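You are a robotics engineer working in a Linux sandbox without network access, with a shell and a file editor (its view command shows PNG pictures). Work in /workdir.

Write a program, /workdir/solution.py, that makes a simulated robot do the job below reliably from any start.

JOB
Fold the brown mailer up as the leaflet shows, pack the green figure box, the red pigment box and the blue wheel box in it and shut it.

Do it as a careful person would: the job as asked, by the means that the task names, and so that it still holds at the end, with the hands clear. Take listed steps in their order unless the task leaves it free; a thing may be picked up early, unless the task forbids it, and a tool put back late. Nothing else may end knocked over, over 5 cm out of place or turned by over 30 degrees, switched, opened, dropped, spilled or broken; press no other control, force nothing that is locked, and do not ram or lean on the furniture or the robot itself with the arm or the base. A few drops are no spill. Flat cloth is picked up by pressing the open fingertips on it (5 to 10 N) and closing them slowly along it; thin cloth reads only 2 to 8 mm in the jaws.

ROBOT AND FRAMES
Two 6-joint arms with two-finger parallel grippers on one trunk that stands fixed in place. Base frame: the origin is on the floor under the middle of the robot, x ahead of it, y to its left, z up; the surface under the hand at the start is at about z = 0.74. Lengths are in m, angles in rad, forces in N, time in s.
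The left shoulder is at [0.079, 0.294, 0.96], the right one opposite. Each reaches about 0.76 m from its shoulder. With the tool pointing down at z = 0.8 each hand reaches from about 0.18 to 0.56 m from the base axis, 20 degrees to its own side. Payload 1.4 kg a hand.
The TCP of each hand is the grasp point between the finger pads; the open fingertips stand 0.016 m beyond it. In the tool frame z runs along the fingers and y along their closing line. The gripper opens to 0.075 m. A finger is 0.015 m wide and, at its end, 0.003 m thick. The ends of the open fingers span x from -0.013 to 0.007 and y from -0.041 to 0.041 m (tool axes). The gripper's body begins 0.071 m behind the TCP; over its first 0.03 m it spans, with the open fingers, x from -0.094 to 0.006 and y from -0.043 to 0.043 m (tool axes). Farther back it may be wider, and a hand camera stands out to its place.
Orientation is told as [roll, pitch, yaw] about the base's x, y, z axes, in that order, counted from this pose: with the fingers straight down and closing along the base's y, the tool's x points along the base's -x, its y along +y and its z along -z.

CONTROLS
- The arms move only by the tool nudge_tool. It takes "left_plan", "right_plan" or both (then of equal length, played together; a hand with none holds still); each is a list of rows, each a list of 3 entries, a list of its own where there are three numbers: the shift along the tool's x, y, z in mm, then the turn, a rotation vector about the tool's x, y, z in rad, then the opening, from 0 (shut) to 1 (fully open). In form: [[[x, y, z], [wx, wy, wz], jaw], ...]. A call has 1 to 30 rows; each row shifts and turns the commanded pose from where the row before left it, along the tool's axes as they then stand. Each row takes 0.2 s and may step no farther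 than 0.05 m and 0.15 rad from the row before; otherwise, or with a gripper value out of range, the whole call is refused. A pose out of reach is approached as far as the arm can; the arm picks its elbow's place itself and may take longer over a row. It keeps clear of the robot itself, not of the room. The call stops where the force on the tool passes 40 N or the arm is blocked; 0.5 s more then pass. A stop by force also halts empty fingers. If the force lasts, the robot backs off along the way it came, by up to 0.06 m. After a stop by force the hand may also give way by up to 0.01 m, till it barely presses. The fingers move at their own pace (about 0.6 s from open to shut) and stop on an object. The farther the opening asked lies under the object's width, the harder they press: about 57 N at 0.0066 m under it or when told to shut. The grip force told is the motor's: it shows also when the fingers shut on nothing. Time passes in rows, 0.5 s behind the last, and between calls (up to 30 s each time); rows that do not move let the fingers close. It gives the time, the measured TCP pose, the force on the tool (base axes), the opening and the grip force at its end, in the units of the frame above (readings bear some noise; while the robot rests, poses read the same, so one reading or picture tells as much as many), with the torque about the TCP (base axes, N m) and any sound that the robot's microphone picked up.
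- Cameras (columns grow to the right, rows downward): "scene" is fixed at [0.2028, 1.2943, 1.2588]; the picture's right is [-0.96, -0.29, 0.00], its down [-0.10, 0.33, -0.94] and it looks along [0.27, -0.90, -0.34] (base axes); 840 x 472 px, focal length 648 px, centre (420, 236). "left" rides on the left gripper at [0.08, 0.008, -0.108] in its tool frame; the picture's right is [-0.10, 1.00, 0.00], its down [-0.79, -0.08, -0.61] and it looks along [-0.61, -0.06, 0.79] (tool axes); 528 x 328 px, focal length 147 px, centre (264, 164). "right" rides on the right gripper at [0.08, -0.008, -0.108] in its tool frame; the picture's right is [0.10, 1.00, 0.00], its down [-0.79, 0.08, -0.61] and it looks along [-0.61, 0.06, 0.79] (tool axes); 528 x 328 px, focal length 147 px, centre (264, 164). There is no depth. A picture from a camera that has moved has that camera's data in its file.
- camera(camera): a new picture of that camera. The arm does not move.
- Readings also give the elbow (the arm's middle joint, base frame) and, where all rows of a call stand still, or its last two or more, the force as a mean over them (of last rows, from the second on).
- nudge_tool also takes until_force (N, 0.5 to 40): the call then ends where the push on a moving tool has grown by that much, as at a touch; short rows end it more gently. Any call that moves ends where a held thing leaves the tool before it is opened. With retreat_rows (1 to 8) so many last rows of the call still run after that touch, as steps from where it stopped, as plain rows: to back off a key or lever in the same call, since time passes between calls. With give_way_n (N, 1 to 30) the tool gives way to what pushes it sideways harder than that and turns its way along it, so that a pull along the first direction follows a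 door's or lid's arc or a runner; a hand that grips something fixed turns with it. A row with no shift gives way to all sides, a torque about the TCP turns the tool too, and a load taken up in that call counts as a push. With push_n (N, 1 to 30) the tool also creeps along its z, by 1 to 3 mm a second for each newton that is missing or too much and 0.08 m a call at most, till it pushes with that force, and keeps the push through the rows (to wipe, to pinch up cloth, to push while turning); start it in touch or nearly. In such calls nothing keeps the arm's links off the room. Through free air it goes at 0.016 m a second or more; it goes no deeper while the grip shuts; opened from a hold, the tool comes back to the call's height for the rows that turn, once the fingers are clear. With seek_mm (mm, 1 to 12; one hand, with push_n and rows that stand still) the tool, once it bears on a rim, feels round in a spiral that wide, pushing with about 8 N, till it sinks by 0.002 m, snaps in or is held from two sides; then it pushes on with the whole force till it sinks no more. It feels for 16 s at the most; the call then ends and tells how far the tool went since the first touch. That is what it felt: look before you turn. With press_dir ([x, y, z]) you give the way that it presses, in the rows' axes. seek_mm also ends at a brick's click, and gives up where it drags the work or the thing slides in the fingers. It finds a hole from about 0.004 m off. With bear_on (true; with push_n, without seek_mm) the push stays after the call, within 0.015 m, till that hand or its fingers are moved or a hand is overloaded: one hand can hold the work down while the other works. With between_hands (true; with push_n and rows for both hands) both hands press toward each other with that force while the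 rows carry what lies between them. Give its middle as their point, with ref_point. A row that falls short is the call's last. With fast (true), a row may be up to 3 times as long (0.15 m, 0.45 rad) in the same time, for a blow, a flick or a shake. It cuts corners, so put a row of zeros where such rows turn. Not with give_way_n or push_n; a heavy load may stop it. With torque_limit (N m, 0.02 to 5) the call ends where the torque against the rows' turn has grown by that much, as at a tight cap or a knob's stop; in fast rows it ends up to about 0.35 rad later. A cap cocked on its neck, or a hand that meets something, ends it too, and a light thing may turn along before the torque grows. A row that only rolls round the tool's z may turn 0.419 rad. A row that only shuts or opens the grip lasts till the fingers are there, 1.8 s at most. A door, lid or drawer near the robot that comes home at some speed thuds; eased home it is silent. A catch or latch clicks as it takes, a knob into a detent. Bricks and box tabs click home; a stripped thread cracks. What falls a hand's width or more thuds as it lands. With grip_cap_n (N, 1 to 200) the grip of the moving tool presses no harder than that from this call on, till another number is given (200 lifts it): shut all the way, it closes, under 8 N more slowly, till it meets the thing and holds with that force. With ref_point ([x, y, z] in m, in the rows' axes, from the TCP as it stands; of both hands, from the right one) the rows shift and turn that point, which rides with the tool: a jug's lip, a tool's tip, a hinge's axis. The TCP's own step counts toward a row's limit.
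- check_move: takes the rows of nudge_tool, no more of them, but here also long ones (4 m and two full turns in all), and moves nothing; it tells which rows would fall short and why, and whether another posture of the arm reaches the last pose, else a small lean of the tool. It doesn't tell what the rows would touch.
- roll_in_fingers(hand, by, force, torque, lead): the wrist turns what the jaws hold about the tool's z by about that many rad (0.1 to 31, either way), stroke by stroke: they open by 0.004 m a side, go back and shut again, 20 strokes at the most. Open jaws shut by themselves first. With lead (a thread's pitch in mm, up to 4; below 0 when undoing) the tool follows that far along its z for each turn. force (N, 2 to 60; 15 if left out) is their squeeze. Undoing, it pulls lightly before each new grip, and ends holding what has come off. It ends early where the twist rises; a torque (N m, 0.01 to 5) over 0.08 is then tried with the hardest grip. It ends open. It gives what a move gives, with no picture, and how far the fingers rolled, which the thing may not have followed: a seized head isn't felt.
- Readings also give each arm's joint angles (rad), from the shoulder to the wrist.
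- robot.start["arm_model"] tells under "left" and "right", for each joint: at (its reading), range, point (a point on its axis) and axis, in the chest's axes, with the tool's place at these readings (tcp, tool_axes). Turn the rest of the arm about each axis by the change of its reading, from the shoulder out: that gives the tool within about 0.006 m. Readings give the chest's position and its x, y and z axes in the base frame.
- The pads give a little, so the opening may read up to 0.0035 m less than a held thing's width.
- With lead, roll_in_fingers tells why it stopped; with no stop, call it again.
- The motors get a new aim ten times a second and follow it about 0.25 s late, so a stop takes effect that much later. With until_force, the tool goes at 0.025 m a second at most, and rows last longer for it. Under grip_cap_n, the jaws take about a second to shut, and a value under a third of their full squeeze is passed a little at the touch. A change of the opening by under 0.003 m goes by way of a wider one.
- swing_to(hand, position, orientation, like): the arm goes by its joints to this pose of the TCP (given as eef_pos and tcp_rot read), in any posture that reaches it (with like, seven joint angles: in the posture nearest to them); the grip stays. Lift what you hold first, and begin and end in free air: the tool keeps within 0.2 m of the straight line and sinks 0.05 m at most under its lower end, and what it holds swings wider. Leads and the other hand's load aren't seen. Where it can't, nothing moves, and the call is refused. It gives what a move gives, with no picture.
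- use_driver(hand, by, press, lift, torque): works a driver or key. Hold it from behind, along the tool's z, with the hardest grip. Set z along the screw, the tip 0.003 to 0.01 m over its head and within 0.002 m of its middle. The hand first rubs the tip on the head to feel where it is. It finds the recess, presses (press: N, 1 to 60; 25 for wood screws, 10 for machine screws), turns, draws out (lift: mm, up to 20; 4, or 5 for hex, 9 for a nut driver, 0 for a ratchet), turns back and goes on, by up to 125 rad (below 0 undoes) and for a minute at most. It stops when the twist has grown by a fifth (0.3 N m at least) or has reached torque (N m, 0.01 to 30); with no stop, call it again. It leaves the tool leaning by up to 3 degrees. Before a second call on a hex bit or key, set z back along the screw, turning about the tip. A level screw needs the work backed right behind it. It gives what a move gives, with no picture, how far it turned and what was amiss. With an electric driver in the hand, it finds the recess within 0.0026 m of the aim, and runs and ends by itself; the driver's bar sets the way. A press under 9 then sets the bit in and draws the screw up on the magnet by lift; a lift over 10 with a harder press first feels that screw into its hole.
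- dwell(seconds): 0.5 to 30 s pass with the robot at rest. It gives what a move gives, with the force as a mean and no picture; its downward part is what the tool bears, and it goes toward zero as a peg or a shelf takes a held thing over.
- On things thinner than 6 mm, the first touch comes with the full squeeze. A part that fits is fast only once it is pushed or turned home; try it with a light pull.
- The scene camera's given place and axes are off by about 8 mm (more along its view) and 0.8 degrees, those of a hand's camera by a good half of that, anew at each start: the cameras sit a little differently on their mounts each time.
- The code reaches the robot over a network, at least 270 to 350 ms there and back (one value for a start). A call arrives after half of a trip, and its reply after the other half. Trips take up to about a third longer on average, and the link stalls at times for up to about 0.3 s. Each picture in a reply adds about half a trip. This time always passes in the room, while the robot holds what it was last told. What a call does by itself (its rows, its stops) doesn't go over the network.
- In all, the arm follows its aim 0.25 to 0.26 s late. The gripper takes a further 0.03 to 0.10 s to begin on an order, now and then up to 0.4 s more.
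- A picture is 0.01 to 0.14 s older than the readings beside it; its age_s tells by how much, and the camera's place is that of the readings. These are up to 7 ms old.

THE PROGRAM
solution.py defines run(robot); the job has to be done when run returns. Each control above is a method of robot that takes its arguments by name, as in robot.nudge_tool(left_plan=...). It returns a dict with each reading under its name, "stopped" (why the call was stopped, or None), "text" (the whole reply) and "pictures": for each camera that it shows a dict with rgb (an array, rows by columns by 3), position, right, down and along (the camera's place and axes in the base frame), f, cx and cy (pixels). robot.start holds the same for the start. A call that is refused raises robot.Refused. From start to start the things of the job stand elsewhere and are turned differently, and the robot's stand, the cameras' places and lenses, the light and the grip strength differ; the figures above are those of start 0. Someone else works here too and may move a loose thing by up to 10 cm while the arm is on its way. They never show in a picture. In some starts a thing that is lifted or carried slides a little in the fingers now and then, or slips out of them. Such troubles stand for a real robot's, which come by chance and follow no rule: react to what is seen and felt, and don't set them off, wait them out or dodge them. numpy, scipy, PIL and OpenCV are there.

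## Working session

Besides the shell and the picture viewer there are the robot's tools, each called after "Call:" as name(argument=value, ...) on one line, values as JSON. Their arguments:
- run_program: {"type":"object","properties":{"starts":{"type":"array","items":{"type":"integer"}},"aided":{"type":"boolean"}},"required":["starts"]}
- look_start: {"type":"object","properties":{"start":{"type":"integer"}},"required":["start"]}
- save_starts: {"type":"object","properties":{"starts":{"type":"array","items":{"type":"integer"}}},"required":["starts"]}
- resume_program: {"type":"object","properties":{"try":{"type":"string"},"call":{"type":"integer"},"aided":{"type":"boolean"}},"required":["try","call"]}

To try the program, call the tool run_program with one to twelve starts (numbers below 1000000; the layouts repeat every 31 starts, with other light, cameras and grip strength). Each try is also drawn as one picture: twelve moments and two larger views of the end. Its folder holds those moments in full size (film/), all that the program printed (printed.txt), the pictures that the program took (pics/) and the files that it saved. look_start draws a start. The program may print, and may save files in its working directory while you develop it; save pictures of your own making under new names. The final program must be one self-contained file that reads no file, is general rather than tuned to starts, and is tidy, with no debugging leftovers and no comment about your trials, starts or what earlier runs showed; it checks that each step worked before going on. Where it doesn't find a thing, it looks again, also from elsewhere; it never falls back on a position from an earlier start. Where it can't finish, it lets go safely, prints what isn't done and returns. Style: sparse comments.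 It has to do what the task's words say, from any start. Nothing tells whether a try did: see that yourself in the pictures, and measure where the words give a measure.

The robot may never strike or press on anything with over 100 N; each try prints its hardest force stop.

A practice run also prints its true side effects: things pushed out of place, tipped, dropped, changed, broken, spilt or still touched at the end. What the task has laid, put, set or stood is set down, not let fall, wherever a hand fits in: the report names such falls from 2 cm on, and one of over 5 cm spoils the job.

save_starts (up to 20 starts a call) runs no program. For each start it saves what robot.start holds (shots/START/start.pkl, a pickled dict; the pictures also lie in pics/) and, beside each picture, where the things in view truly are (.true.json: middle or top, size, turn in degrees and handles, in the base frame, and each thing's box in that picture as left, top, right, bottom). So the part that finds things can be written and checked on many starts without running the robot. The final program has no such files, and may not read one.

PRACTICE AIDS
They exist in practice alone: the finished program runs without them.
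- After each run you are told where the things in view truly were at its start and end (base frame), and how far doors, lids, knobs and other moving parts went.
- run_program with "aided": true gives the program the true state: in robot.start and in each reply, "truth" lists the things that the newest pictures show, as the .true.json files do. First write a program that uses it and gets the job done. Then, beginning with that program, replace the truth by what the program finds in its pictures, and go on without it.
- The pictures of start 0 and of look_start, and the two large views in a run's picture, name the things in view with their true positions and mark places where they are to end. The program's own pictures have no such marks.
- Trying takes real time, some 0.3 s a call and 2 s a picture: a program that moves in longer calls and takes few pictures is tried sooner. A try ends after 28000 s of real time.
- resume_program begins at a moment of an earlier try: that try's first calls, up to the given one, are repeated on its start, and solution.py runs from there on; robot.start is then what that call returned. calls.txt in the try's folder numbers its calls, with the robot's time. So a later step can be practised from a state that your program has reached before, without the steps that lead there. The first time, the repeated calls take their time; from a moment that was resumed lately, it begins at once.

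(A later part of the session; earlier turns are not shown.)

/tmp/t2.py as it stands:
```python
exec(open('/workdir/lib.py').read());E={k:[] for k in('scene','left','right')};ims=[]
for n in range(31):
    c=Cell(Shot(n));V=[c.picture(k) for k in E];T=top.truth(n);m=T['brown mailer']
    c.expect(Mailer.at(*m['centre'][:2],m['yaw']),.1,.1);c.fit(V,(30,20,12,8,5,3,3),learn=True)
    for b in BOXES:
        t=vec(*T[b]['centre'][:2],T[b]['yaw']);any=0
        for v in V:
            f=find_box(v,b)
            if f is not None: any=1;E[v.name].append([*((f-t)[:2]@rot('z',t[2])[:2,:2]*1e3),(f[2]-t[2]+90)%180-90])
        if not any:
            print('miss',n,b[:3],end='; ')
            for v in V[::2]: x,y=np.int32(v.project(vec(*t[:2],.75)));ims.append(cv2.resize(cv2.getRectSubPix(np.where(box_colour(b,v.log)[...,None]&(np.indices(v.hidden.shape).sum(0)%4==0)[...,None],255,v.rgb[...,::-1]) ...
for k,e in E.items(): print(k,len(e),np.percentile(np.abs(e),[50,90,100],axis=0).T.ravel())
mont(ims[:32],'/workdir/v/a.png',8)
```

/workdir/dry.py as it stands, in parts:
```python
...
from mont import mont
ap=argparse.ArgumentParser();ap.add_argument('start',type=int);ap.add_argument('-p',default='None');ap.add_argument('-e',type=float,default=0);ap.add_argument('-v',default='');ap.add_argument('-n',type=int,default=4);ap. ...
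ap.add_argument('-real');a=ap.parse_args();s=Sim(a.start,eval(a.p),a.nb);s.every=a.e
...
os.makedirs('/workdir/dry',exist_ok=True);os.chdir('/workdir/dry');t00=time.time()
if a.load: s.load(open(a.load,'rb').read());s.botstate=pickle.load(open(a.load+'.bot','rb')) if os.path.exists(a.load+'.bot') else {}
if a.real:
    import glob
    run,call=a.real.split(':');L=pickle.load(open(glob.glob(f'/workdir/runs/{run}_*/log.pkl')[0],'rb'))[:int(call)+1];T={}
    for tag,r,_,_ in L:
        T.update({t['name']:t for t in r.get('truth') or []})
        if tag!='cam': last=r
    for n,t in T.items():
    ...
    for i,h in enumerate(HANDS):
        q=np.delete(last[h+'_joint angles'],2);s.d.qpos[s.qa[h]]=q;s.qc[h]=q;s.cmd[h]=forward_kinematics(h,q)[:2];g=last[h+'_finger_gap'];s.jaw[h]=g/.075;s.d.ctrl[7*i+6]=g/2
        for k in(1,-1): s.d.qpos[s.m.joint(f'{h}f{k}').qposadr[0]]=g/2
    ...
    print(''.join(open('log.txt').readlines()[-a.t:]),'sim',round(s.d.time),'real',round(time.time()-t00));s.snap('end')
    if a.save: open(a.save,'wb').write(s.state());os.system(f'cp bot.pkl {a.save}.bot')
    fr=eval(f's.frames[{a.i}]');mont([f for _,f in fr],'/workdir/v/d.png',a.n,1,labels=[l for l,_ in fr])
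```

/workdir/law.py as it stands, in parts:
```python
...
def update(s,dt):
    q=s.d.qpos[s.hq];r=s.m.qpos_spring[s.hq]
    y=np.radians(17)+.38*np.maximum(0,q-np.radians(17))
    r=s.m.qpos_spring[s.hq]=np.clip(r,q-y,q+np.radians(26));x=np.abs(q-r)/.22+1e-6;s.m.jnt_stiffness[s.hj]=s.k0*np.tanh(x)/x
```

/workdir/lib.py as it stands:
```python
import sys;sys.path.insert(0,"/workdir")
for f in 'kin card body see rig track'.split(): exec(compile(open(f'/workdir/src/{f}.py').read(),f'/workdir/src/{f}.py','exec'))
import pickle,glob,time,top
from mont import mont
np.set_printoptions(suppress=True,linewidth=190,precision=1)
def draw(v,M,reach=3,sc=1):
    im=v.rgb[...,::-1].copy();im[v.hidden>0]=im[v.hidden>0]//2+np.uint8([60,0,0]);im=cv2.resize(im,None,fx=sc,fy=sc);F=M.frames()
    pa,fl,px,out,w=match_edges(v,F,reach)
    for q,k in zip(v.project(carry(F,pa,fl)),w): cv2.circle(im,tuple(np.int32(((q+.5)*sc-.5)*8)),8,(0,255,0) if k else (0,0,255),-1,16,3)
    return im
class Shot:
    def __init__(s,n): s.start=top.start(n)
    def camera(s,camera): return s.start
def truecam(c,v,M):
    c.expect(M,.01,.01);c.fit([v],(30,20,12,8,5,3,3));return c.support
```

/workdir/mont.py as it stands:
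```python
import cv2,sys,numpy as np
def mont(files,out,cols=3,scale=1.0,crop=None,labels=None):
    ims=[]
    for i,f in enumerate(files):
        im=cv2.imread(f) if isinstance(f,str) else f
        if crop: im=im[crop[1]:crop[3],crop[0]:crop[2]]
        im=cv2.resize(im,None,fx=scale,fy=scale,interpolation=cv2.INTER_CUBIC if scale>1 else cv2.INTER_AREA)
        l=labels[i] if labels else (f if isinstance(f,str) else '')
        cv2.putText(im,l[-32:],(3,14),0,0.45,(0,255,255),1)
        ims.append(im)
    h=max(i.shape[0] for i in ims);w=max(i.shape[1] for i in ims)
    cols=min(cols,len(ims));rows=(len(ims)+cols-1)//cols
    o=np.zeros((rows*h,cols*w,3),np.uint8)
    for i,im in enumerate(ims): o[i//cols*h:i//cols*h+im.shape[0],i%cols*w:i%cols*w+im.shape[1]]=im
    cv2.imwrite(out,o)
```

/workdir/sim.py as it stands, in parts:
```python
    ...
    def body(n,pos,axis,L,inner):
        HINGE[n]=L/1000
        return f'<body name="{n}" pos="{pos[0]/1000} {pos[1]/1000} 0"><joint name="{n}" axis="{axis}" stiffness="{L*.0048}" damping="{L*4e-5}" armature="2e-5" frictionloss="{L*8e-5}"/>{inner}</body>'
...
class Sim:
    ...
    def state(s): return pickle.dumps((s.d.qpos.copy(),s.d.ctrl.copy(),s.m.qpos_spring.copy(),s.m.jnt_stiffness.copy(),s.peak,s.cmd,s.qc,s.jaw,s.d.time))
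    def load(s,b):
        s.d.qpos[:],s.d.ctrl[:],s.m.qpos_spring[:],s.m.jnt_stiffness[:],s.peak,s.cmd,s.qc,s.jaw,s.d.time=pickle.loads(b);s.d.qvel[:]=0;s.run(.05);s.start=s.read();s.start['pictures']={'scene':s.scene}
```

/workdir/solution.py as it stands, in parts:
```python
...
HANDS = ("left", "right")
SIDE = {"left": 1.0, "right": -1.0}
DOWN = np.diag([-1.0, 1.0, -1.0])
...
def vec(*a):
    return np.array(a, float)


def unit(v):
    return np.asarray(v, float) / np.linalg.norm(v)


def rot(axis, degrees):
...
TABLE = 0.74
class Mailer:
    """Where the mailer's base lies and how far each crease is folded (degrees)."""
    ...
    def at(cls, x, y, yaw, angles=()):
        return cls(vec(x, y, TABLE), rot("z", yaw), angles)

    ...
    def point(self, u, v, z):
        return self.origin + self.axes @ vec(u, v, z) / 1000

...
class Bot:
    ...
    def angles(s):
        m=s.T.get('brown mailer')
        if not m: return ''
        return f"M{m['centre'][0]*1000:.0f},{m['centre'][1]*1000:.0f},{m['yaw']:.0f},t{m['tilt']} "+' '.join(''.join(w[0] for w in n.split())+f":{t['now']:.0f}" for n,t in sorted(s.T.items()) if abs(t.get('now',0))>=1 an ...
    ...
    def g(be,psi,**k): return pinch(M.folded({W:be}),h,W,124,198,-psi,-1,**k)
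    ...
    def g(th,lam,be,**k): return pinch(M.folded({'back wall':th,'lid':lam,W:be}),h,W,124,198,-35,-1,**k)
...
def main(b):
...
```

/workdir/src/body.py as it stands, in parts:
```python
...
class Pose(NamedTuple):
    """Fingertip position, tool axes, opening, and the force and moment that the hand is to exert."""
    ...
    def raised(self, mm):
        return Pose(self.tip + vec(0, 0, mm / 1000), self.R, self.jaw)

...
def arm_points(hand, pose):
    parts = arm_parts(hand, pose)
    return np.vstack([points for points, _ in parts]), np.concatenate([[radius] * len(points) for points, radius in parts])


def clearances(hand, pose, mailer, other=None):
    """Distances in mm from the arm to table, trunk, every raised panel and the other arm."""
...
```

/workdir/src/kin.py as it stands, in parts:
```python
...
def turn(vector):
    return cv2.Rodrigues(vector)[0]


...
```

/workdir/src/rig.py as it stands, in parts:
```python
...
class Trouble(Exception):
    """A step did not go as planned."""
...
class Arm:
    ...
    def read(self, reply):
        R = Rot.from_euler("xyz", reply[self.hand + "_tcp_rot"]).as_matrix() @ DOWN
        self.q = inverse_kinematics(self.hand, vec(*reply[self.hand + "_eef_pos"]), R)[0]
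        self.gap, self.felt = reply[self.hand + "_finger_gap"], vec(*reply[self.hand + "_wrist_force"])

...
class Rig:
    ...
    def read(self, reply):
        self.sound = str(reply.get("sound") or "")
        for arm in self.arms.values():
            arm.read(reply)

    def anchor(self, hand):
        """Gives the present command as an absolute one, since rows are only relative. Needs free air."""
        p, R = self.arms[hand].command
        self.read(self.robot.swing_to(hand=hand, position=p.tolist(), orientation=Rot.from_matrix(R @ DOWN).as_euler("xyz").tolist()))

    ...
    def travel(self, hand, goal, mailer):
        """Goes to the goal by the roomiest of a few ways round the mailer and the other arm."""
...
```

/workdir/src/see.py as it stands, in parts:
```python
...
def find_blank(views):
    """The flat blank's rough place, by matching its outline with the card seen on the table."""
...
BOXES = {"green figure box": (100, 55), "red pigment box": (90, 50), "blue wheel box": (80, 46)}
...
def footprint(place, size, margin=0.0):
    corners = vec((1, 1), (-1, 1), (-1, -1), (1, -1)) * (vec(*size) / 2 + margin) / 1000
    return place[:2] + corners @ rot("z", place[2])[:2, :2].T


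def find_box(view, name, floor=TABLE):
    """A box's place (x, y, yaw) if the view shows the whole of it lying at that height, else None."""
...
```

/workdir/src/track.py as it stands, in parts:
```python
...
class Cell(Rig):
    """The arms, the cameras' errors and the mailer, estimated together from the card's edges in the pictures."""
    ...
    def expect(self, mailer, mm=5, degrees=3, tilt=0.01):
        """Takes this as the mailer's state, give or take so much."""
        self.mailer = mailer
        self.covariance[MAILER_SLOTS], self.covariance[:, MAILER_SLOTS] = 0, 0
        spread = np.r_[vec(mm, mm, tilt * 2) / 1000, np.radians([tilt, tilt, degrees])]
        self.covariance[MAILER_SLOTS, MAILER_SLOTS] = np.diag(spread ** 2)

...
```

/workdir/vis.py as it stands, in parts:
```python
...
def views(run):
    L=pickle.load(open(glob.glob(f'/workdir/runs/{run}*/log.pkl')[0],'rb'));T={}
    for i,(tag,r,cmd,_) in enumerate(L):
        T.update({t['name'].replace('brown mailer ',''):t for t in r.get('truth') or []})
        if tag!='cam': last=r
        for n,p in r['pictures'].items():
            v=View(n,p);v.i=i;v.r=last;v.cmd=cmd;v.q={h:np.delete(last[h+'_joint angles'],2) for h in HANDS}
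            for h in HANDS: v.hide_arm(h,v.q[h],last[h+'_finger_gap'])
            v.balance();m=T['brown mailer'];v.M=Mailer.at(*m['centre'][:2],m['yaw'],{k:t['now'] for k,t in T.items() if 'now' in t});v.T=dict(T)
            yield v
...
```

View /workdir/v/a.png

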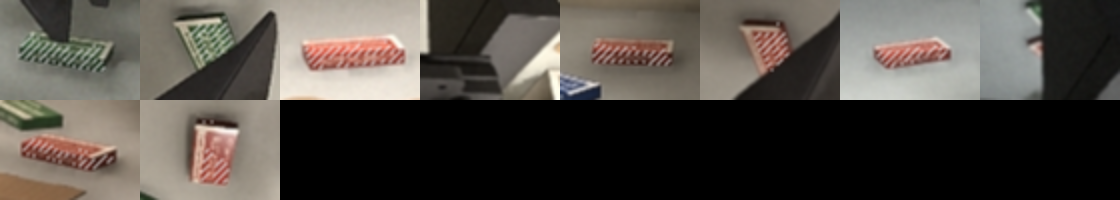

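```bash
cd /workdir && sed -i 's/"red": (r - g > 0.5) \& (r - g > 2 \* (g - b)),/"red": r - g > 0.22 + 1.7 * np.abs(g - b),/' src/see.py && python /tmp/t2.py; cat > src/prep.py <<'E'


WORK_PLACE = vec(0.378, 0.03, -126)
WORK_EDGE, PARKING_LINE = -0.262, -0.325


def leaning(hand, point, heading=0.0, least=0):
    """Fingers down at this point, leaning away from the shoulder as far as the reach demands."""
    axis = unit(np.cross(point - vec(0.06, 0.3 * SIDE[hand], 0), (0, 0, 1)))
    poses = [Pose(point, turn(axis * np.radians(lean)) @ rot("z", heading) @ DOWN) for lean in range(least, 71, 5)]
    return next((pose for pose in poses if pose.margin(hand) > 0.15), poses[-1])


def rest(cell, hands=HANDS):
    for hand in hands:
        cell.travel(hand, REST[hand], cell.mailer)


def locate_blank(cell, cameras=("scene", "left", "right")):
    views = [cell.picture(name) for name in cameras]
    cell.expect(find_blank(views), 20, 5)
    if cell.fit(views, (30, 20, 12, 8, 5, 3, 3), learn=True) < 0.6:
        raise Trouble("the flat mailer was not found")


def calibrate(cell, count, seed):
    """Learns the arms' errors by looking at the flat blank from many postures."""
    random = np.random.default_rng(seed)
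    for hand in HANDS:
        side, other, seen = SIDE[hand], arm_points(OTHER[hand], REST[OTHER[hand]]), 0
        while seen < count:
            x, y, z, lean, tilt, heading = random.uniform((0.3, 0.0, 0.8, -35, -10, -75), (0.55, 0.18, 0.92, 55, 45, 50))
            pose = Pose(vec(x, 0.6 * cell.mailer.origin[1] + side * y, z),
                        rot("x", -side * lean) @ rot("y", -tilt) @ rot("z", side * heading) @ DOWN, 0.5)
            if pose.margin(hand) > 0.2 and min(clearances(hand, pose, cell.mailer, other).values()) > 45:
                cell.travel(hand, pose, cell.mailer)
                if cell.fit([cell.picture(hand)], (20, 12, 8, 5, 3, 3), learn=True) < 0.6:
                    locate_blank(cell)
                seen += 1
        rest(cell, [hand])


def survey(cell):
    for hand in HANDS:
        cell.anchor(hand)
    cell.move(REST)
    locate_blank(cell)
    calibrate(cell, 6, 1)


def locate_box(cell, name):
    for x, y in ((0.42, -0.18), (0.55, -0.05), (0.32, -0.05), (0.55, -0.3), (0.3, -0.3), (0.45, 0.08)):
        cell.travel("right", leaning("right", vec(x, y, 0.92), least=15).but(jaw=1.0), cell.mailer)
        for camera in ("right", "scene"):
            place = find_box(cell.picture(camera), name)
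            if place is not None:
                return place
    raise Trouble(f"the {name} was not found")


def box_grip(place, tilt, jaw=1.0, floor=TABLE):
    return Pose(vec(*place[:2], floor + 0.005), rot("z", place[2]) @ rot("y", -tilt) @ DOWN, jaw)


def choose_grip(cell, place, tilts):
    """The heading and tilt at which the right hand can take a box across its width, or None."""
    options = []
    for heading in (place[2], place[2] + 180):
        for tilt in tilts:
            pose = box_grip(vec(*place[:2], heading), tilt)
            margin = min(pose.raised(mm).margin("right") for mm in (0, 70))
            if margin > 0.07 and clearances("right", pose, cell.mailer)["trunk"] > 20:
                overhang = max(0, -0.4 - arm_points("right", pose)[0][:, 1].min())
                options.append((abs(tilt) + 2000 * overhang - 40 * min(margin, 0.3), heading, tilt))
    return min(options)[1:] if options else None


def pull_box(cell, place):
    """Draws a box nearer with a fingertip pressed on it."""
    way = vec(0.4, -0.22, 0) - vec(*place[:2], 0)
    way *= min(1, 0.14 / np.linalg.norm(way))
    heading = np.degrees(np.arctan2(place[1] + 0.3, place[0] - 0.06))
    start, end = (leaning("right", vec(*place[:2], TABLE + 0.019) + shift, heading) for shift in (0, way))
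    press = vec(0, 0, -5)
    cell.travel("right", start.raised(35), cell.mailer)
    cell.move({"right": [start, start.but(force=press), end.but(force=press + 3 * unit(way)), end, end.raised(50)]}, step=10)


def pick_box(cell, name, place, tilts):
    """Lifts a box with one of these tilts of the hand, and returns the tilt."""
    width = BOXES[name][1]
    for _ in range(8):
        grip = choose_grip(cell, place, tilts)
        if grip is None:
            pull_box(cell, place)
            place = locate_box(cell, name)
            continue
        heading, tilt = grip
        cell.travel("right", box_grip(vec(*place[:2], heading), tilt).raised(65), cell.mailer)
        near = find_box(cell.picture("right"), name)
        if near is None:
            place = locate_box(cell, name)
            continue
        near[2] = heading + (near[2] - heading + 90) % 180 - 90
        pose = box_grip(near, tilt)
        if np.linalg.norm((near - place)[:2]) > 0.02 or abs(near[2] - heading) > 15 or pose.margin("right") < 0.04:
            place = near
            continue
        shut = pose.but(jaw=(width - 9) / 75)
        cell.move({"right": [pose.raised(25), pose, pose, shut, shut, shut, shut.raised(50)]}, step=12)
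        if holds_box(cell, name):
            return tilt
        cell.move({"right": [shut, pose, pose, pose.raised(60)]}, step=12)
        place = locate_box(cell, name)
    raise Trouble(f"the {name} could not be picked up")


def holds_box(cell, name):
    return -5 < cell.arms["right"].gap * 1000 - BOXES[name][1] < 4


def parking_place(name, places, nearest):
    """A free place for a box beside the work area."""
    def gap(place):
        own = np.float32(footprint(place, vec(*BOXES[name]) + (0, 30)) * 1000)
        rims = [np.linspace(a, b, 8) for other in places if other != name
                for corners in [footprint(places[other], vec(*BOXES[other]) + (0, 30)) * 1000] for a in corners for b in corners]
        return min(-cv2.pointPolygonTest(own, tuple(point), True) for point in np.vstack(rims))

    options = [vec(x, PARKING_LINE, 0) for x in np.arange(nearest + BOXES[name][0] / 2000, 0.67, 0.01)]
    return max(options, key=lambda place: min(gap(place), 10) - 10 * place[0])


def clear_boxes(cell):
    """Moves the boxes out of the area that the folding needs."""
    for _ in range(7):
        places = {name: locate_box(cell, name) for name in BOXES}
        outlines = {name: footprint(places[name], BOXES[name]) for name in BOXES}
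        waiting = [name for name in BOXES if outlines[name][:, 1].max() > WORK_EDGE]
        if not waiting:
            return
        name = min(waiting, key=lambda name: places[name][0] + 2 * places[name][1])
        nearest = np.clip(min(outline[:, 0].min() for outline in outlines.values()), 0.26, 0.31)
        goal = parking_place(name, places, nearest)
        tilts = [tilt for tilt in range(-20, 51, 10) if min(box_grip(goal, tilt).raised(mm).margin("right") for mm in (0, 60)) > 0.07]
        tilt = pick_box(cell, name, places[name], tilts)
        down, free = box_grip(goal, tilt, cell.arms["right"].aim.jaw), box_grip(goal, tilt)
        cell.travel("right", down.raised(50), cell.mailer)
        cell.move({"right": [down, down, free, free, free.raised(60)] if holds_box(cell, name) else free.raised(60)}, step=12)


def drag_paths(cell, goal):
    """For two fingertips pressed on the blank: their poses while it slides to the goal, or None."""
    stages = [Mailer.at(*place) for place in np.linspace(cell.mailer.place, goal, 5)]
    swing = np.linspace(-0.5, 0.5, 5) * (goal[2] - cell.mailer.place[2])
    spots = [(u, v) for u in (-70, 0, 70) for v in range(-100, 281, 48)] + [(u, v) for u in (-220, -140, 140, 220) for v in (-30, 30)]
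    options = {hand: [] for hand in HANDS}
    for hand in HANDS:
        for spot in spots:
            points = np.array([stage.point(*spot, 4) for stage in stages])
            if points[:, 0].min() > 0.335 and np.linalg.norm(points[:, :2] - (0.06, 0.3 * SIDE[hand]), axis=1).max() < 0.585:
                options[hand].append(points)
    middle = np.array([stage.point(0, 60, 4) for stage in stages])
    pairs = [(np.linalg.norm((a + b) / 2 - middle, axis=1).max() - 2 * min((a - b)[:, 1].min(), 0.22), i, j)
             for i, a in enumerate(options["left"]) for j, b in enumerate(options["right"]) if (a - b)[:, 1].min() > 0.13]
    for _, *chosen in sorted(pairs)[:5]:
        paths = {hand: [leaning(hand, point, heading, 15) for point, heading in zip(options[hand][i], swing)]
                 for hand, i in zip(HANDS, chosen)}
        if all(clearances("left", a, cell.mailer, arm_points("right", b))["other arm"] > 15 for a, b in zip(*paths.values())):
            return paths
    return None


def drag(cell, paths, push=7):
    press = vec(0, 0, -push)
    for hand in HANDS:
        cell.travel(hand, paths[hand][0].raised(30), cell.mailer)
    cell.move({hand: [path[0], path[0].but(force=press)]
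               + [b.but(force=press + 0.6 * push * unit(b.tip - a.tip + 1e-9)) for a, b in zip(path, path[1:])]
               for hand, path in paths.items()}, step=10)
    for _ in range(3):
        lags = {hand: (paths[hand][-1].tip - arm.pose.tip) * (1, 1, 0) for hand, arm in cell.arms.items()}
        if max(map(np.linalg.norm, lags.values())) > 0.004:
            cell.move({hand: arm.aim.but(tip=arm.aim.tip + np.clip(lags[hand], -0.012, 0.012)) for hand, arm in cell.arms.items()}, step=5)
    cell.move({hand: [arm.pose.but(force=press, jaw=0.0), path[-1].raised(10), path[-1].raised(70)]
               for (hand, path), arm in zip(paths.items(), cell.arms.values())}, step=15)


def place_blank(cell):
    """Slides and turns the flat blank to the work place; wide turns are made further left, away from the boxes."""
    for _ in range(12):
        rest(cell)
        locate_blank(cell)
        place = cell.mailer.place
        way = WORK_PLACE - place
        way[2] = (way[2] + 200) % 360 - 200
        if np.linalg.norm(way[:2]) < 0.012 and abs(way[2]) < 3.5:
            return
        if abs(way[2]) > 50:
            way[2] = np.sign(way[2]) * 45
            way[:2] = vec(0.44, 0.09) - Mailer.at(*place[:2], place[2] + way[2]).point(0, 70, 0)[:2]
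        paths = next(filter(None, (drag_paths(cell, place + way * share) for share in (1, 0.7, 0.45, 0.25))), None)
        if paths is None:
            raise Trouble("the mailer is out of reach")
        drag(cell, paths)
    raise Trouble("the mailer would not slide into place")
E
cat > src/dev.py <<'E'


import pickle, sys, time, traceback, base64
def fm(a,n=0): return ','.join(f'{x:.{n}f}' for x in a)
def short(n): return ''.join(w[0] for w in n.split())
class Spy:
    def __init__(s,robot):
        s.robot=robot;s.start=robot.start;s.Refused=robot.Refused;s.n=RESUME[0] if RESUME else 0;s.T={};s.out=open('log.txt','w');s.marks={};s.views=[];s.calls=[];s.note(s.start);s.dry=hasattr(robot,'hq');s.cell=None;s.last={};s.quiet=0
    def note(s,r):
        s.seen=[]
        for t in r.get('truth') or []: n=t['name'].replace('brown mailer ','');s.T[n]=t;s.seen.append(n)
        s.t=r.get('t',getattr(s,'t',0))
    def say(s,*a): print(*a,file=s.out,flush=True)
    def truth(s):
        if s.dry: b=s.robot.d.body('brown mailer');R=b.xmat.reshape(3,3).copy();return Mailer(b.xpos-R[:,2]*.0014,R,{n:t['now'] for n,t in s.T.items() if 'now' in t})
        m=s.T.get('brown mailer');return m and Mailer.at(*m['centre'][:2],m['yaw'],{n:t['now'] for n,t in s.T.items() if 'now' in t})
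    def changes(s):
        m=s.T.get('brown mailer');o=[]
        if not m: return ''
        now={short(n):vec(t['now']) for n,t in s.T.items() if 'now' in t};now['M']=vec(*vec(*m['centre'][:2])*1000,m['yaw'],m['tilt'])
        for k,v in now.items():
            if np.abs(v-s.last.get(k,0)).max()>1.9: s.last[k]=v;o.append(k+':'+fm(v))
        return ' '.join(o)
    def __getattr__(s,k):
        def call(**kw):
            r=getattr(s.robot,k)(**kw);s.n+=1;s.note(r)
            if k!='camera':
                s.calls.append((s.n,{k:v for k,v in r.items() if k!='pictures'},{h:tuple(a.aim) for h,a in s.cell.arms.items()}))
                for l in r['text'].split('\n'):
                    if not l.startswith(('t:','left_','right_','chest','left joints','right joints','stops so far')) and 'as was asked' not in l: s.say(' TXT',l[:200])
            return r
        return call
def say(*a): spy.say(*a)
def mark(name):
    c=spy.cell;M=c.mailer
    st=dict(cell={k:v for k,v in c.__dict__.items() if k not in('robot','arms','mailer')},M=M and (M.origin,M.axes,M.angles),arms={h:{**a.__dict__,'aim':tuple(a.aim)} for h,a in c.arms.items()},T=spy.T)
    spy.marks[name]=(spy.n,pickle.dumps(st));say('==',name,spy.n,f't{spy.t}')
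    if spy.dry: pickle.dump((spy.robot.state(),spy.marks[name]),open(name+'.mark','wb'))
def where():
    f=sys._getframe(2)
    while f.f_code.co_name in('travel','rest','move'): f=f.f_back
    return f.f_code.co_name[:12]
_move=Rig.move
def move(c,goals,*a,**k):
    tr=sys._getframe(1).f_code.co_name=='travel'
    if SPLIT and not tr and where() in SPLIT and any(isinstance(g,list) for g in goals.values()):
        G={h:g if isinstance(g,list) else [g] for h,g in goals.items()}
        for i in range(max(map(len,G.values()))): move(c,{h:g[min(i,len(g)-1)] for h,g in G.items()},*a,**k)
        return
    try: _move(c,goals,*a,**k)
    finally:
        ch=spy.changes();M=c.mailer
        if M and (ch or not tr and not spy.quiet):
            say(where(),*[f"{h[0].upper()}{fm((a.pose.tip-M.origin)@M.axes*1000)} e{fm((a.pose.tip-a.aim.tip)@M.axes*1000)} F{fm(a.felt@M.axes)}"+(f" g{a.gap*1000:.0f}" if a.gap>.001 else '') for h,a in c.arms.items() if h in goals],ch)
Rig.move=move
_picture=Cell.picture
def picture(c,name):
    if spy.dry: spy.camera(camera=name);return None
    v=_picture(c,name);M=c.mailer
    spy.views.append(dict(n=spy.n,fn=where(),T=dict(spy.T),seen=spy.seen,errors=c.errors,cov=c.covariance.copy(),M=M and (M.origin,M.axes,M.angles),v={**{k:x for k,x in v.__dict__.items() if k not in('log','hidden')}},arms={h:tuple(a.pose) for h,a in c.arms.items()}));return v
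Cell.picture=picture
def dry_patches():
    G=globals()
    def fit(c,*a,**k): c.mailer=spy.truth();c.support=1;return 1
    Cell.fit=fit;Cell.scan=lambda *a,**k:None;G['find_blank']=lambda v:spy.truth();G['find_box']=lambda v,n,floor=0:vec(*spy.T[n]['centre'][:2],spy.T[n]['yaw'])
def check(c):
    T=spy.truth()
    if T and not spy.dry: say(' est-true',fm((c.mailer.place-T.place)*[1e3,1e3,1],1),*[f'{short(n)}{c.mailer.angles.get(n,0)-a:+.0f}' for n,a in T.angles.items() if abs(c.mailer.angles.get(n,0)-a)>3],f's{c.support:.2f}')
job=globals().get('run')
def run(robot):
    global spy
    spy=Spy(robot);c=spy.cell=Cell(spy)
    if spy.dry: dry_patches()
    st=getattr(robot,'botstate',None) if spy.dry else RESUME and base64.b64decode(RESUME[1])
    if st:
        st=pickle.loads(st);c.mailer=st['M'] and Mailer(*st['M']);spy.T={**st['T'],**spy.T};c.__dict__.update(st['cell'])
        for h,a in st['arms'].items(): c.arms[h].__dict__.update({**a,'aim':Pose(*a['aim'])})
    elif spy.dry: c.mailer=spy.truth()
    say('start',spy.changes())
    try: main(c)
    except (Trouble,robot.Refused) as e: say('TROUBLE',str(e)[:150],[f.name+':'+str(f.lineno) for f in traceback.extract_tb(e.__traceback__)][1:-2])
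    except Exception: say(traceback.format_exc()[-900:])
    mark('end');pickle.dump(spy.marks,open('marks.pkl','wb'))
    if not spy.dry: pickle.dump(spy.views,open('views.pkl','wb'));pickle.dump(spy.calls,open('calls.pkl','wb'))
E
cat > x <<'E'
#!/usr/bin/env python
"""./x 'body of main(c)' [-r RUN:mark] [-s fn,fn] [-d dry args...]"""
import sys,os,glob,pickle,base64
a=sys.argv[1:];dry=a[a.index('-d')+1:] if '-d' in a else None;a=a[:a.index('-d')] if dry is not None else a;R=None
if '-r' in a:
    run,m=a[a.index('-r')+1].split(':');d=glob.glob(f'runs/{run}*')[0];n,st=pickle.load(open(d+'/marks.pkl','rb'))[m];R=(n,base64.b64encode(st));print('resume',d[5:],n)
S=[s[:12] for s in a[a.index('-s')+1].split(',')] if '-s' in a else []
src=''.join(open(f'src/{f}.py').read() for f in open('parts').read().split()+['dev'])
open('solution.py','w').write(src+f'RESUME={R}\nSPLIT={S}\ndef main(c):\n    '+a[0].replace('\n','\n    ')+'\n')
if dry is not None: os.execvp('python',['python','dry.py']+dry)
E
echo kin card body see rig track prep > parts
sed -i "s/for f in 'kin card body see rig track'.split()/for f in open('\/workdir\/parts').read().split()/" lib.py
python - <<'E'
d=open('/workdir/dry.py').read()
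a=d.index('if a.load:');b=d.index('if a.real:')
d=d[:a]+"if a.load: st,(_,s.botstate)=pickle.load(open(a.load+'.mark','rb'));s.load(st)\n"+d[b:]
d=d.replace("""run,call=a.real.split(':');L=pickle.load(open(glob.glob(f'/workdir/runs/{run}_*/log.pkl')[0],'rb'))[:int(call)+1];T={}
    for tag,r,_,_ in L:
        T.update({t['name']:t for t in r.get('truth') or []})
        if tag!='cam': last=r""","""run,call=a.real.split(':');st=pickle.loads(pickle.load(open(glob.glob(f'/workdir/runs/{run}*/marks.pkl')[0],'rb'))[call][1]);T=st['T']""")
d=d.replace("q=np.delete(last[h+'_joint angles'],2)","q=st['arms'][h]['q']+st['arms'][h]['offsets']").replace("g=last[h+'_finger_gap']","g=st['arms'][h]['gap']")
d=d.replace("    if a.save: open(a.save,'wb').write(s.state());os.system(f'cp bot.pkl {a.save}.bot')\n","")
open('/workdir/dry.py','w').write(d)
E
./x 'spy.quiet=1;survey(c);check(c);clear_boxes(c);mark("cleared");place_blank(c);check(c);calibrate(c,9,2);check(c)' -d 12 -t 40
```

```text
miss 4 gre; miss 17 red; scene 82 [ 2.1  4.6  8.6  2.6  6.1 13.   1.4  4.3 11.9]
left 62 [2.5 5.3 8.3 2.  5.5 8.9 0.5 2.5 8.8]
right 62 [ 3.9  9.9 13.6  2.8  6.8 11.5  0.5  3.  10. ]
start M:484,221,61,0
== cleared 71 t128.6
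drag L-3,33,0 e-6,2,-4 F1,3,6 R-267,-1,2 e-3,3,-2 F4,-1,7 M:469,95,32,0
drag L88,131,-0 e-3,1,-4 F-2,3,6 R-150,-109,2 e-4,-1,-2 F3,-1,7 M:423,29,-1,0
drag L49,196,-1 e-2,2,-4 F-3,1,5 R-22,-79,1 e-2,-5,-3 F3,-1,7 M:392,36,-36,0
drag L11,172,-1 e3,1,-5 F-2,1,4 R35,-103,2 e-1,-6,-2 F3,1,7 M:373,74,-78,0
drag L-84,177,-4 e-4,-4,-8 F-4,-2,5 R163,5,2 e3,-2,-2 F-1,3,7 M:374,34,-117,0
drag L-80,-32,1 e-5,4,-4 F1,-2,2 R104,183,1 e5,2,-3 F-2,2,7 M:382,29,-126,0
== end 181 t367.0
 sim 367 real 148
```

Call:
run_program(starts=[26,21,12], aided=true)

```text
start 26: the program crashed; ended at 0 s after 0 calls; force stops 0; side effects: none; picture: runs/033_start26/film.png
truly, at the start (base frame, m): brown mailer middle [0.42, 0.134, 0.741], turned -91.0 degrees; green figure box middle [0.544, -0.091, 0.748], turned -75.0 degrees; brown mailer inside top [0.424, 0.134, 0.743], turned -91.0 degrees; red pigment box middle [0.266, -0.082, 0.748], turned -80.0 degrees; blue wheel box middle [0.561, -0.29, 0.748], turned -114.0 degrees; brown mailer right inner wall middle [0.417, -0.085, 0.741], turned to 0.0 degrees (shut 90.0, open 0.0); brown mailer front wall middle [0.322, 0.135, 0.741], turned to 0.0 degrees (shut 90.0, open 0.0); brown mailer right wall top middle [0.418, -0.046, 0.741], turned to 0.0 degrees (shut 90.0, open 0.0); brown mailer right outer wall middle [0.418, -0.006, 0.741], turned to 0.0 degrees (shut 90.0, open 0.0); brown mailer right front ear middle [0.322, 0.007, 0.741], turned to -0.0 degrees (shut 90.0, open 0.0); brown mailer left front ear middle [0.325, 0.263, 0.741], turned to -0.0 degrees (shut 90.0, open 0.0); brown mailer left outer wall middle [0.422, 0.274, 0.741], turned to 0.0 degrees (shut 90.0, open 0.0); brown mailer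 right back ear middle [0.515, 0.005, 0.741], turned to 0.0 degrees (shut 90.0, open 0.0); brown mailer back wall middle [0.518, 0.133, 0.741], turned to -0.0 degrees (shut 90.0, open 0.0); brown mailer left wall top middle [0.422, 0.314, 0.741], turned to 0.0 degrees (shut 90.0, open 0.0); brown mailer left back ear middle [0.518, 0.26, 0.741], turned to 0.0 degrees (shut 90.0, open 0.0)
truly, at the end (base frame, m): brown mailer middle [0.42, 0.134, 0.741], turned -91.0 degrees; green figure box middle [0.544, -0.091, 0.748], turned -75.0 degrees; brown mailer inside top [0.424, 0.134, 0.743], turned -91.0 degrees; red pigment box middle [0.266, -0.082, 0.748], turned -80.0 degrees; blue wheel box middle [0.561, -0.29, 0.748], turned -114.0 degrees; brown mailer right inner wall middle [0.417, -0.085, 0.741], turned to 0.0 degrees (shut 90.0, open 0.0); brown mailer front wall middle [0.322, 0.135, 0.741], turned to 0.0 degrees (shut 90.0, open 0.0); brown mailer right wall top middle [0.418, -0.046, 0.741], turned to 0.0 degrees (shut 90.0, open 0.0); brown mailer right outer wall middle [0.418, -0.006, 0.741], turned to 0.0 degrees (shut 90.0, open 0.0); brown mailer right front ear middle [0.322, 0.007, 0.741], turned to -0.0 degrees (shut 90.0, open 0.0); brown mailer left front ear middle [0.325, 0.263, 0.741], turned to -0.0 degrees (shut 90.0, open 0.0); brown mailer left outer wall middle [0.422, 0.274, 0.741], turned to 0.0 degrees (shut 90.0, open 0.0); brown mailer right back ear middle [0.515, 0.005, 0.741], turned to 0.0 degrees (shut 90.0, open 0.0); brown mailer back wall middle [0.518, 0.133, 0.741], turned to -0.0 degrees (shut 90.0, open 0.0); brown mailer left wall top middle [0.422, 0.314, 0.741], turned to 0.0 degrees (shut 90.0, open 0.0); brown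 mailer left back ear middle [0.518, 0.26, 0.741], turned to 0.0 degrees (shut 90.0, open 0.0)
truly, parts that move: brown mailer right inner wall turns from 90 (shut) to 0 (open) degrees: 0 at the start, 0 to 0 on the way, 0 at the end; brown mailer front wall turns from 90 (shut) to 0 (open) degrees: 0 at the start, 0 to 0 on the way, 0 at the end; brown mailer right wall top turns from 90 (shut) to 0 (open) degrees: 0 at the start, 0 to 0 on the way, 0 at the end; brown mailer right outer wall turns from 90 (shut) to 0 (open) degrees: 0 at the start, 0 to 0 on the way, 0 at the end; brown mailer right front ear turns from 90 (shut) to 0 (open) degrees: -0 at the start, -0 to -0 on the way, -0 at the end; brown mailer left front ear turns from 90 (shut) to 0 (open) degrees: -0 at the start, -0 to -0 on the way, -0 at the end; brown mailer left outer wall turns from 90 (shut) to 0 (open) degrees: 0 at the start, 0 to 0 on the way, 0 at the end; brown mailer right back ear turns from 90 (shut) to 0 (open) degrees: 0 at the start, 0 to 0 on the way, 0 at the end
Traceback (most recent call last):
  File "solution.py", line 957, in run
    st=pickle.loads(st);c.mailer=st['M'] and Mailer(*st['M']);spy.T={**st['T'],**spy.T};c.__dict__.update(st['cell'])
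TypeError: a bytes-like object is required, not 'function'

start 21: the program crashed; ended at 0 s after 0 calls; force stops 0; side effects: none; picture: runs/033_start21/film.png
truly, at the start (base frame, m): brown mailer middle [0.433, 0.253, 0.741], turned -86.0 degrees; green figure box middle [0.36, -0.09, 0.748], turned -18.0 degrees; brown mailer inside top [0.437, 0.253, 0.743], turned -86.0 degrees; red pigment box middle [0.724, -0.081, 0.748], turned 67.0 degrees; blue wheel box middle [0.598, -0.004, 0.748], turned -85.0 degrees; brown mailer front wall middle [0.335, 0.246, 0.741], turned to 0.0 degrees (shut 90.0, open 0.0); brown mailer left front ear middle [0.327, 0.373, 0.741], turned to -0.0 degrees (shut 90.0, open 0.0); brown mailer right front ear middle [0.346, 0.118, 0.741], turned to -0.0 degrees (shut 90.0, open 0.0); brown mailer left outer wall middle [0.423, 0.392, 0.741], turned to 0.0 degrees (shut 90.0, open 0.0); brown mailer right outer wall middle [0.443, 0.113, 0.741], turned to 0.0 degrees (shut 90.0, open 0.0); brown mailer left wall top middle [0.42, 0.432, 0.741], turned to 0.0 degrees (shut 90.0, open 0.0); brown mailer back wall middle [0.531, 0.26, 0.741], turned to -0.0 degrees (shut 90.0, open 0.0); brown mailer right wall top middle [0.446, 0.073, 0.741], turned to 0.0 degrees (shut 90.0, open 0.0); brown mailer right inner wall middle [0.449, 0.034, 0.741], turned to 0.0 degrees (shut 90.0, open 0.0); brown mailer left inner wall middle [0.417, 0.471, 0.741], turned to 0.0 degrees (shut 90.0, open 0.0); brown mailer left back ear middle [0.52, 0.387, 0.741], turned to 0.0 degrees (shut 90.0, open 0.0)
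truly, at the end (base frame, m): brown mailer middle [0.433, 0.253, 0.741], turned -86.0 degrees; green figure box middle [0.36, -0.09, 0.748], turned -18.0 degrees; brown mailer inside top [0.437, 0.253, 0.743], turned -86.0 degrees; red pigment box middle [0.724, -0.081, 0.748], turned 67.0 degrees; blue wheel box middle [0.598, -0.004, 0.748], turned -85.0 degrees; brown mailer front wall middle [0.335, 0.246, 0.741], turned to 0.0 degrees (shut 90.0, open 0.0); brown mailer left front ear middle [0.327, 0.373, 0.741], turned to -0.0 degrees (shut 90.0, open 0.0); brown mailer right front ear middle [0.346, 0.118, 0.741], turned to -0.0 degrees (shut 90.0, open 0.0); brown mailer left outer wall middle [0.423, 0.392, 0.741], turned to 0.0 degrees (shut 90.0, open 0.0); brown mailer right outer wall middle [0.443, 0.113, 0.741], turned to 0.0 degrees (shut 90.0, open 0.0); brown mailer left wall top middle [0.42, 0.432, 0.741], turned to 0.0 degrees (shut 90.0, open 0.0); brown mailer back wall middle [0.531, 0.26, 0.741], turned to -0.0 degrees (shut 90.0, open 0.0); brown mailer right wall top middle [0.446, 0.073, 0.741], turned to 0.0 degrees (shut 90.0, open 0.0); brown mailer right inner wall middle [0.449, 0.034, 0.741], turned to 0.0 degrees (shut 90.0, open 0.0); brown mailer left inner wall middle [0.417, 0.471, 0.741], turned to 0.0 degrees (shut 90.0, open 0.0); brown mailer left back ear middle [0.52, 0.387, 0.741], turned to 0.0 degrees (shut 90.0, open 0.0)
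truly, parts that move: brown mailer front wall turns from 90 (shut) to 0 (open) degrees: 0 at the start, 0 to 0 on the way, 0 at the end; brown mailer left front ear turns from 90 (shut) to 0 (open) degrees: -0 at the start, -0 to -0 on the way, -0 at the end; brown mailer right front ear turns from 90 (shut) to 0 (open) degrees: -0 at the start, -0 to -0 on the way, -0 at the end; brown mailer left outer wall turns from 90 (shut) to 0 (open) degrees: 0 at the start, 0 to 0 on the way, 0 at the end; brown mailer right outer wall turns from 90 (shut) to 0 (open) degrees: 0 at the start, 0 to 0 on the way, 0 at the end; brown mailer left wall top turns from 90 (shut) to 0 (open) degrees: 0 at the start, 0 to 0 on the way, 0 at the end; brown mailer back wall turns from 90 (shut) to 0 (open) degrees: -0 at the start, -0 to -0 on the way, -0 at the end; brown mailer right wall top turns from 90 (shut) to 0 (open) degrees: 0 at the start, 0 to 0 on the way, 0 at the end
Traceback (most recent call last):
  File "solution.py", line 957, in run
    st=pickle.loads(st);c.mailer=st['M'] and Mailer(*st['M']);spy.T={**st['T'],**spy.T};c.__dict__.update(st['cell'])
TypeError: a bytes-like object is required, not 'function'

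start 12: the program crashed; ended at 0 s after 0 calls; force stops 0; side effects: none; picture: runs/033_start12/film.png
truly, at the start (base frame, m): brown mailer middle [0.484, 0.221, 0.741], turned 61.0 degrees; green figure box middle [0.332, -0.22, 0.748], turned 78.0 degrees; brown mailer inside top [0.481, 0.223, 0.743], turned 61.0 degrees; red pigment box middle [0.32, -0.04, 0.748], turned 157.0 degrees; blue wheel box middle [0.544, -0.147, 0.748], turned 93.0 degrees; brown mailer left inner wall middle [0.378, 0.029, 0.741], turned to 0.0 degrees (shut 90.0, open 0.0); brown mailer left lid wing middle [0.256, 0.211, 0.741], turned to 0.0 degrees (shut 90.0, open 0.0); brown mailer left back ear middle [0.338, 0.156, 0.741], turned to 0.0 degrees (shut 90.0, open 0.0); brown mailer left wall top middle [0.397, 0.064, 0.741], turned to 0.0 degrees (shut 90.0, open 0.0); brown mailer left outer wall middle [0.417, 0.099, 0.741], turned to 0.0 degrees (shut 90.0, open 0.0); brown mailer lid middle [0.314, 0.315, 0.741], turned to -0.0 degrees (shut 90.0, open 0.0); brown mailer back wall middle [0.398, 0.269, 0.741], turned to -0.0 degrees (shut 90.0, open 0.0); brown mailer left front ear middle [0.507, 0.063, 0.741], turned to -0.0 degrees (shut 90.0, open 0.0); brown mailer tuck flap middle [0.233, 0.36, 0.741], turned to -0.0 degrees (shut 90.0, open 0.0); brown mailer right lid wing middle [0.372, 0.42, 0.741], turned to 0.0 degrees (shut 90.0, open 0.0); brown mailer right back ear middle [0.462, 0.38, 0.741], turned to 0.0 degrees (shut 90.0, open 0.0)
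truly, at the end (base frame, m): brown mailer middle [0.484, 0.221, 0.741], turned 61.0 degrees; green figure box middle [0.332, -0.22, 0.748], turned 78.0 degrees; brown mailer inside top [0.481, 0.223, 0.743], turned 61.0 degrees; red pigment box middle [0.32, -0.04, 0.748], turned 157.0 degrees; blue wheel box middle [0.544, -0.147, 0.748], turned 93.0 degrees; brown mailer left inner wall middle [0.378, 0.029, 0.741], turned to 0.0 degrees (shut 90.0, open 0.0); brown mailer left lid wing middle [0.256, 0.211, 0.741], turned to 0.0 degrees (shut 90.0, open 0.0); brown mailer left back ear middle [0.338, 0.156, 0.741], turned to 0.0 degrees (shut 90.0, open 0.0); brown mailer left wall top middle [0.397, 0.064, 0.741], turned to 0.0 degrees (shut 90.0, open 0.0); brown mailer left outer wall middle [0.417, 0.099, 0.741], turned to 0.0 degrees (shut 90.0, open 0.0); brown mailer lid middle [0.314, 0.315, 0.741], turned to -0.0 degrees (shut 90.0, open 0.0); brown mailer back wall middle [0.398, 0.269, 0.741], turned to -0.0 degrees (shut 90.0, open 0.0); brown mailer left front ear middle [0.507, 0.063, 0.741], turned to -0.0 degrees (shut 90.0, open 0.0); brown mailer tuck flap middle [0.233, 0.36, 0.741], turned to -0.0 degrees (shut 90.0, open 0.0); brown mailer right lid wing middle [0.372, 0.42, 0.741], turned to 0.0 degrees (shut 90.0, open 0.0); brown mailer right back ear middle [0.462, 0.38, 0.741], turned to 0.0 degrees (shut 90.0, open 0.0)
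truly, parts that move: brown mailer left inner wall turns from 90 (shut) to 0 (open) degrees: 0 at the start, 0 to 0 on the way, 0 at the end; brown mailer left lid wing turns from 90 (shut) to 0 (open) degrees: 0 at the start, 0 to 0 on the way, 0 at the end; brown mailer left back ear turns from 90 (shut) to 0 (open) degrees: 0 at the start, 0 to 0 on the way, 0 at the end; brown mailer left wall top turns from 90 (shut) to 0 (open) degrees: 0 at the start, 0 to 0 on the way, 0 at the end; brown mailer left outer wall turns from 90 (shut) to 0 (open) degrees: 0 at the start, 0 to 0 on the way, 0 at the end; brown mailer lid turns from 90 (shut) to 0 (open) degrees: -0 at the start, -0 to -0 on the way, -0 at the end; brown mailer back wall turns from 90 (shut) to 0 (open) degrees: -0 at the start, -0 to -0 on the way, -0 at the end; brown mailer left front ear turns from 90 (shut) to 0 (open) degrees: -0 at the start, -0 to -0 on the way, -0 at the end
Traceback (most recent call last):
  File "solution.py", line 957, in run
    st=pickle.loads(st);c.mailer=st['M'] and Mailer(*st['M']);spy.T={**st['T'],**spy.T};c.__dict__.update(st['cell'])
TypeError: a bytes-like object is required, not 'function'
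```

```bash
cd /workdir && cat > lg <<'E'
#!/bin/sh
# ./lg [tail lines] [run]: logs of the newest run call
n=${2:-$(ls runs | tail -1 | cut -c1-3)}; for d in runs/${n}*; do echo "# $d"; tail -n ${1:-60} $d/log.txt; done
E
chmod +x lg; ./lg
```

```text
# runs/033_start12
# runs/033_start21
# runs/033_start26
```

```bash
cd /workdir && sed -i "s/s.dry=hasattr(robot,'hq')/s.dry='hq' in robot.__dict__/" src/dev.py
./x 'spy.quiet=1;survey(c);check(c);clear_boxes(c);mark("cleared");place_blank(c);check(c);calibrate(c,9,2);check(c)'
```

```text
(no output)
```

Call:
run_program(starts=[21], aided=true)

```text
start 21: the program ran to its end; ended at 232 s after 96 calls; force stops 0; side effects: none; picture: runs/034_start21/film.png
truly, at the start (base frame, m): brown mailer middle [0.433, 0.253, 0.741], turned -86.0 degrees; green figure box middle [0.36, -0.09, 0.748], turned -18.0 degrees; brown mailer inside top [0.437, 0.253, 0.743], turned -86.0 degrees; red pigment box middle [0.724, -0.081, 0.748], turned 67.0 degrees; blue wheel box middle [0.598, -0.004, 0.748], turned -85.0 degrees; brown mailer front wall middle [0.335, 0.246, 0.741], turned to 0.0 degrees (shut 90.0, open 0.0); brown mailer left front ear middle [0.327, 0.373, 0.741], turned to -0.0 degrees (shut 90.0, open 0.0); brown mailer right front ear middle [0.346, 0.118, 0.741], turned to -0.0 degrees (shut 90.0, open 0.0); brown mailer left outer wall middle [0.423, 0.392, 0.741], turned to 0.0 degrees (shut 90.0, open 0.0); brown mailer right outer wall middle [0.443, 0.113, 0.741], turned to 0.0 degrees (shut 90.0, open 0.0); brown mailer left wall top middle [0.42, 0.432, 0.741], turned to 0.0 degrees (shut 90.0, open 0.0); brown mailer back wall middle [0.531, 0.26, 0.741],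 turned to -0.0 degrees (shut 90.0, open 0.0); brown mailer right wall top middle [0.446, 0.073, 0.741], turned to 0.0 degrees (shut 90.0, open 0.0); brown mailer right inner wall middle [0.449, 0.034, 0.741], turned to 0.0 degrees (shut 90.0, open 0.0); brown mailer left inner wall middle [0.417, 0.471, 0.741], turned to 0.0 degrees (shut 90.0, open 0.0); brown mailer left back ear middle [0.52, 0.387, 0.741], turned to 0.0 degrees (shut 90.0, open 0.0)
truly, at the end (base frame, m): brown mailer middle [0.433, 0.253, 0.741], turned -86.0 degrees; green figure box middle [0.353, -0.327, 0.748], turned 0.0 degrees; brown mailer inside top [0.437, 0.253, 0.743], turned -86.0 degrees; red pigment box middle [0.725, -0.081, 0.748], turned 67.0 degrees; blue wheel box middle [0.598, -0.004, 0.748], turned -85.0 degrees; brown mailer front wall middle [0.335, 0.246, 0.741], turned to 0.0 degrees (shut 90.0, open 0.0); brown mailer left front ear middle [0.327, 0.373, 0.741], turned to -0.0 degrees (shut 90.0, open 0.0); brown mailer left outer wall middle [0.423, 0.392, 0.741], turned to 0.0 degrees (shut 90.0, open 0.0); brown mailer right inner wall middle [0.449, 0.034, 0.741], turned to 0.0 degrees (shut 90.0, open 0.0); brown mailer left wall top middle [0.42, 0.432, 0.741], turned to 0.0 degrees (shut 90.0, open 0.0); brown mailer back wall middle [0.531, 0.26, 0.741], turned to -0.0 degrees (shut 90.0, open 0.0); brown mailer right front ear middle [0.346, 0.118, 0.741], turned to -0.0 degrees (shut 90.0, open 0.0); brown mailer left inner wall middle [0.417, 0.471, 0.741], turned to 0.0 degrees (shut 90.0, open 0.0); brown mailer left back ear middle [0.52, 0.387, 0.741], turned to 0.0 degrees (shut 90.0, open 0.0); brown mailer right wall top middle [0.446, 0.073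, 0.741], turned to 0.0 degrees (shut 90.0, open 0.0); brown mailer right outer wall middle [0.443, 0.113, 0.741], turned to 0.0 degrees (shut 90.0, open 0.0)
truly, parts that move: brown mailer front wall turns from 90 (shut) to 0 (open) degrees: 0 at the start, 0 to 0 on the way, 0 at the end; brown mailer left front ear turns from 90 (shut) to 0 (open) degrees: -0 at the start, -0 to -0 on the way, -0 at the end; brown mailer right front ear turns from 90 (shut) to 0 (open) degrees: -0 at the start, -0 to -0 on the way, -0 at the end; brown mailer left outer wall turns from 90 (shut) to 0 (open) degrees: 0 at the start, 0 to 0 on the way, 0 at the end; brown mailer right outer wall turns from 90 (shut) to 0 (open) degrees: 0 at the start, 0 to 0 on the way, 0 at the end; brown mailer left wall top turns from 90 (shut) to 0 (open) degrees: 0 at the start, 0 to 0 on the way, 0 at the end; brown mailer back wall turns from 90 (shut) to 0 (open) degrees: -0 at the start, -0 to -0 on the way, -0 at the end; brown mailer right wall top turns from 90 (shut) to 0 (open) degrees: 0 at the start, 0 to 0 on the way, 0 at the end
```

```bash
cd /workdir && ./lg
```

```text
# runs/034_start21
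start M:433,253,-86,0
 est-true 0.2,1.7,0.4 s0.78
TROUBLE the red pigment box could not be picked up ['main:969']
== end 96 t231.1
```

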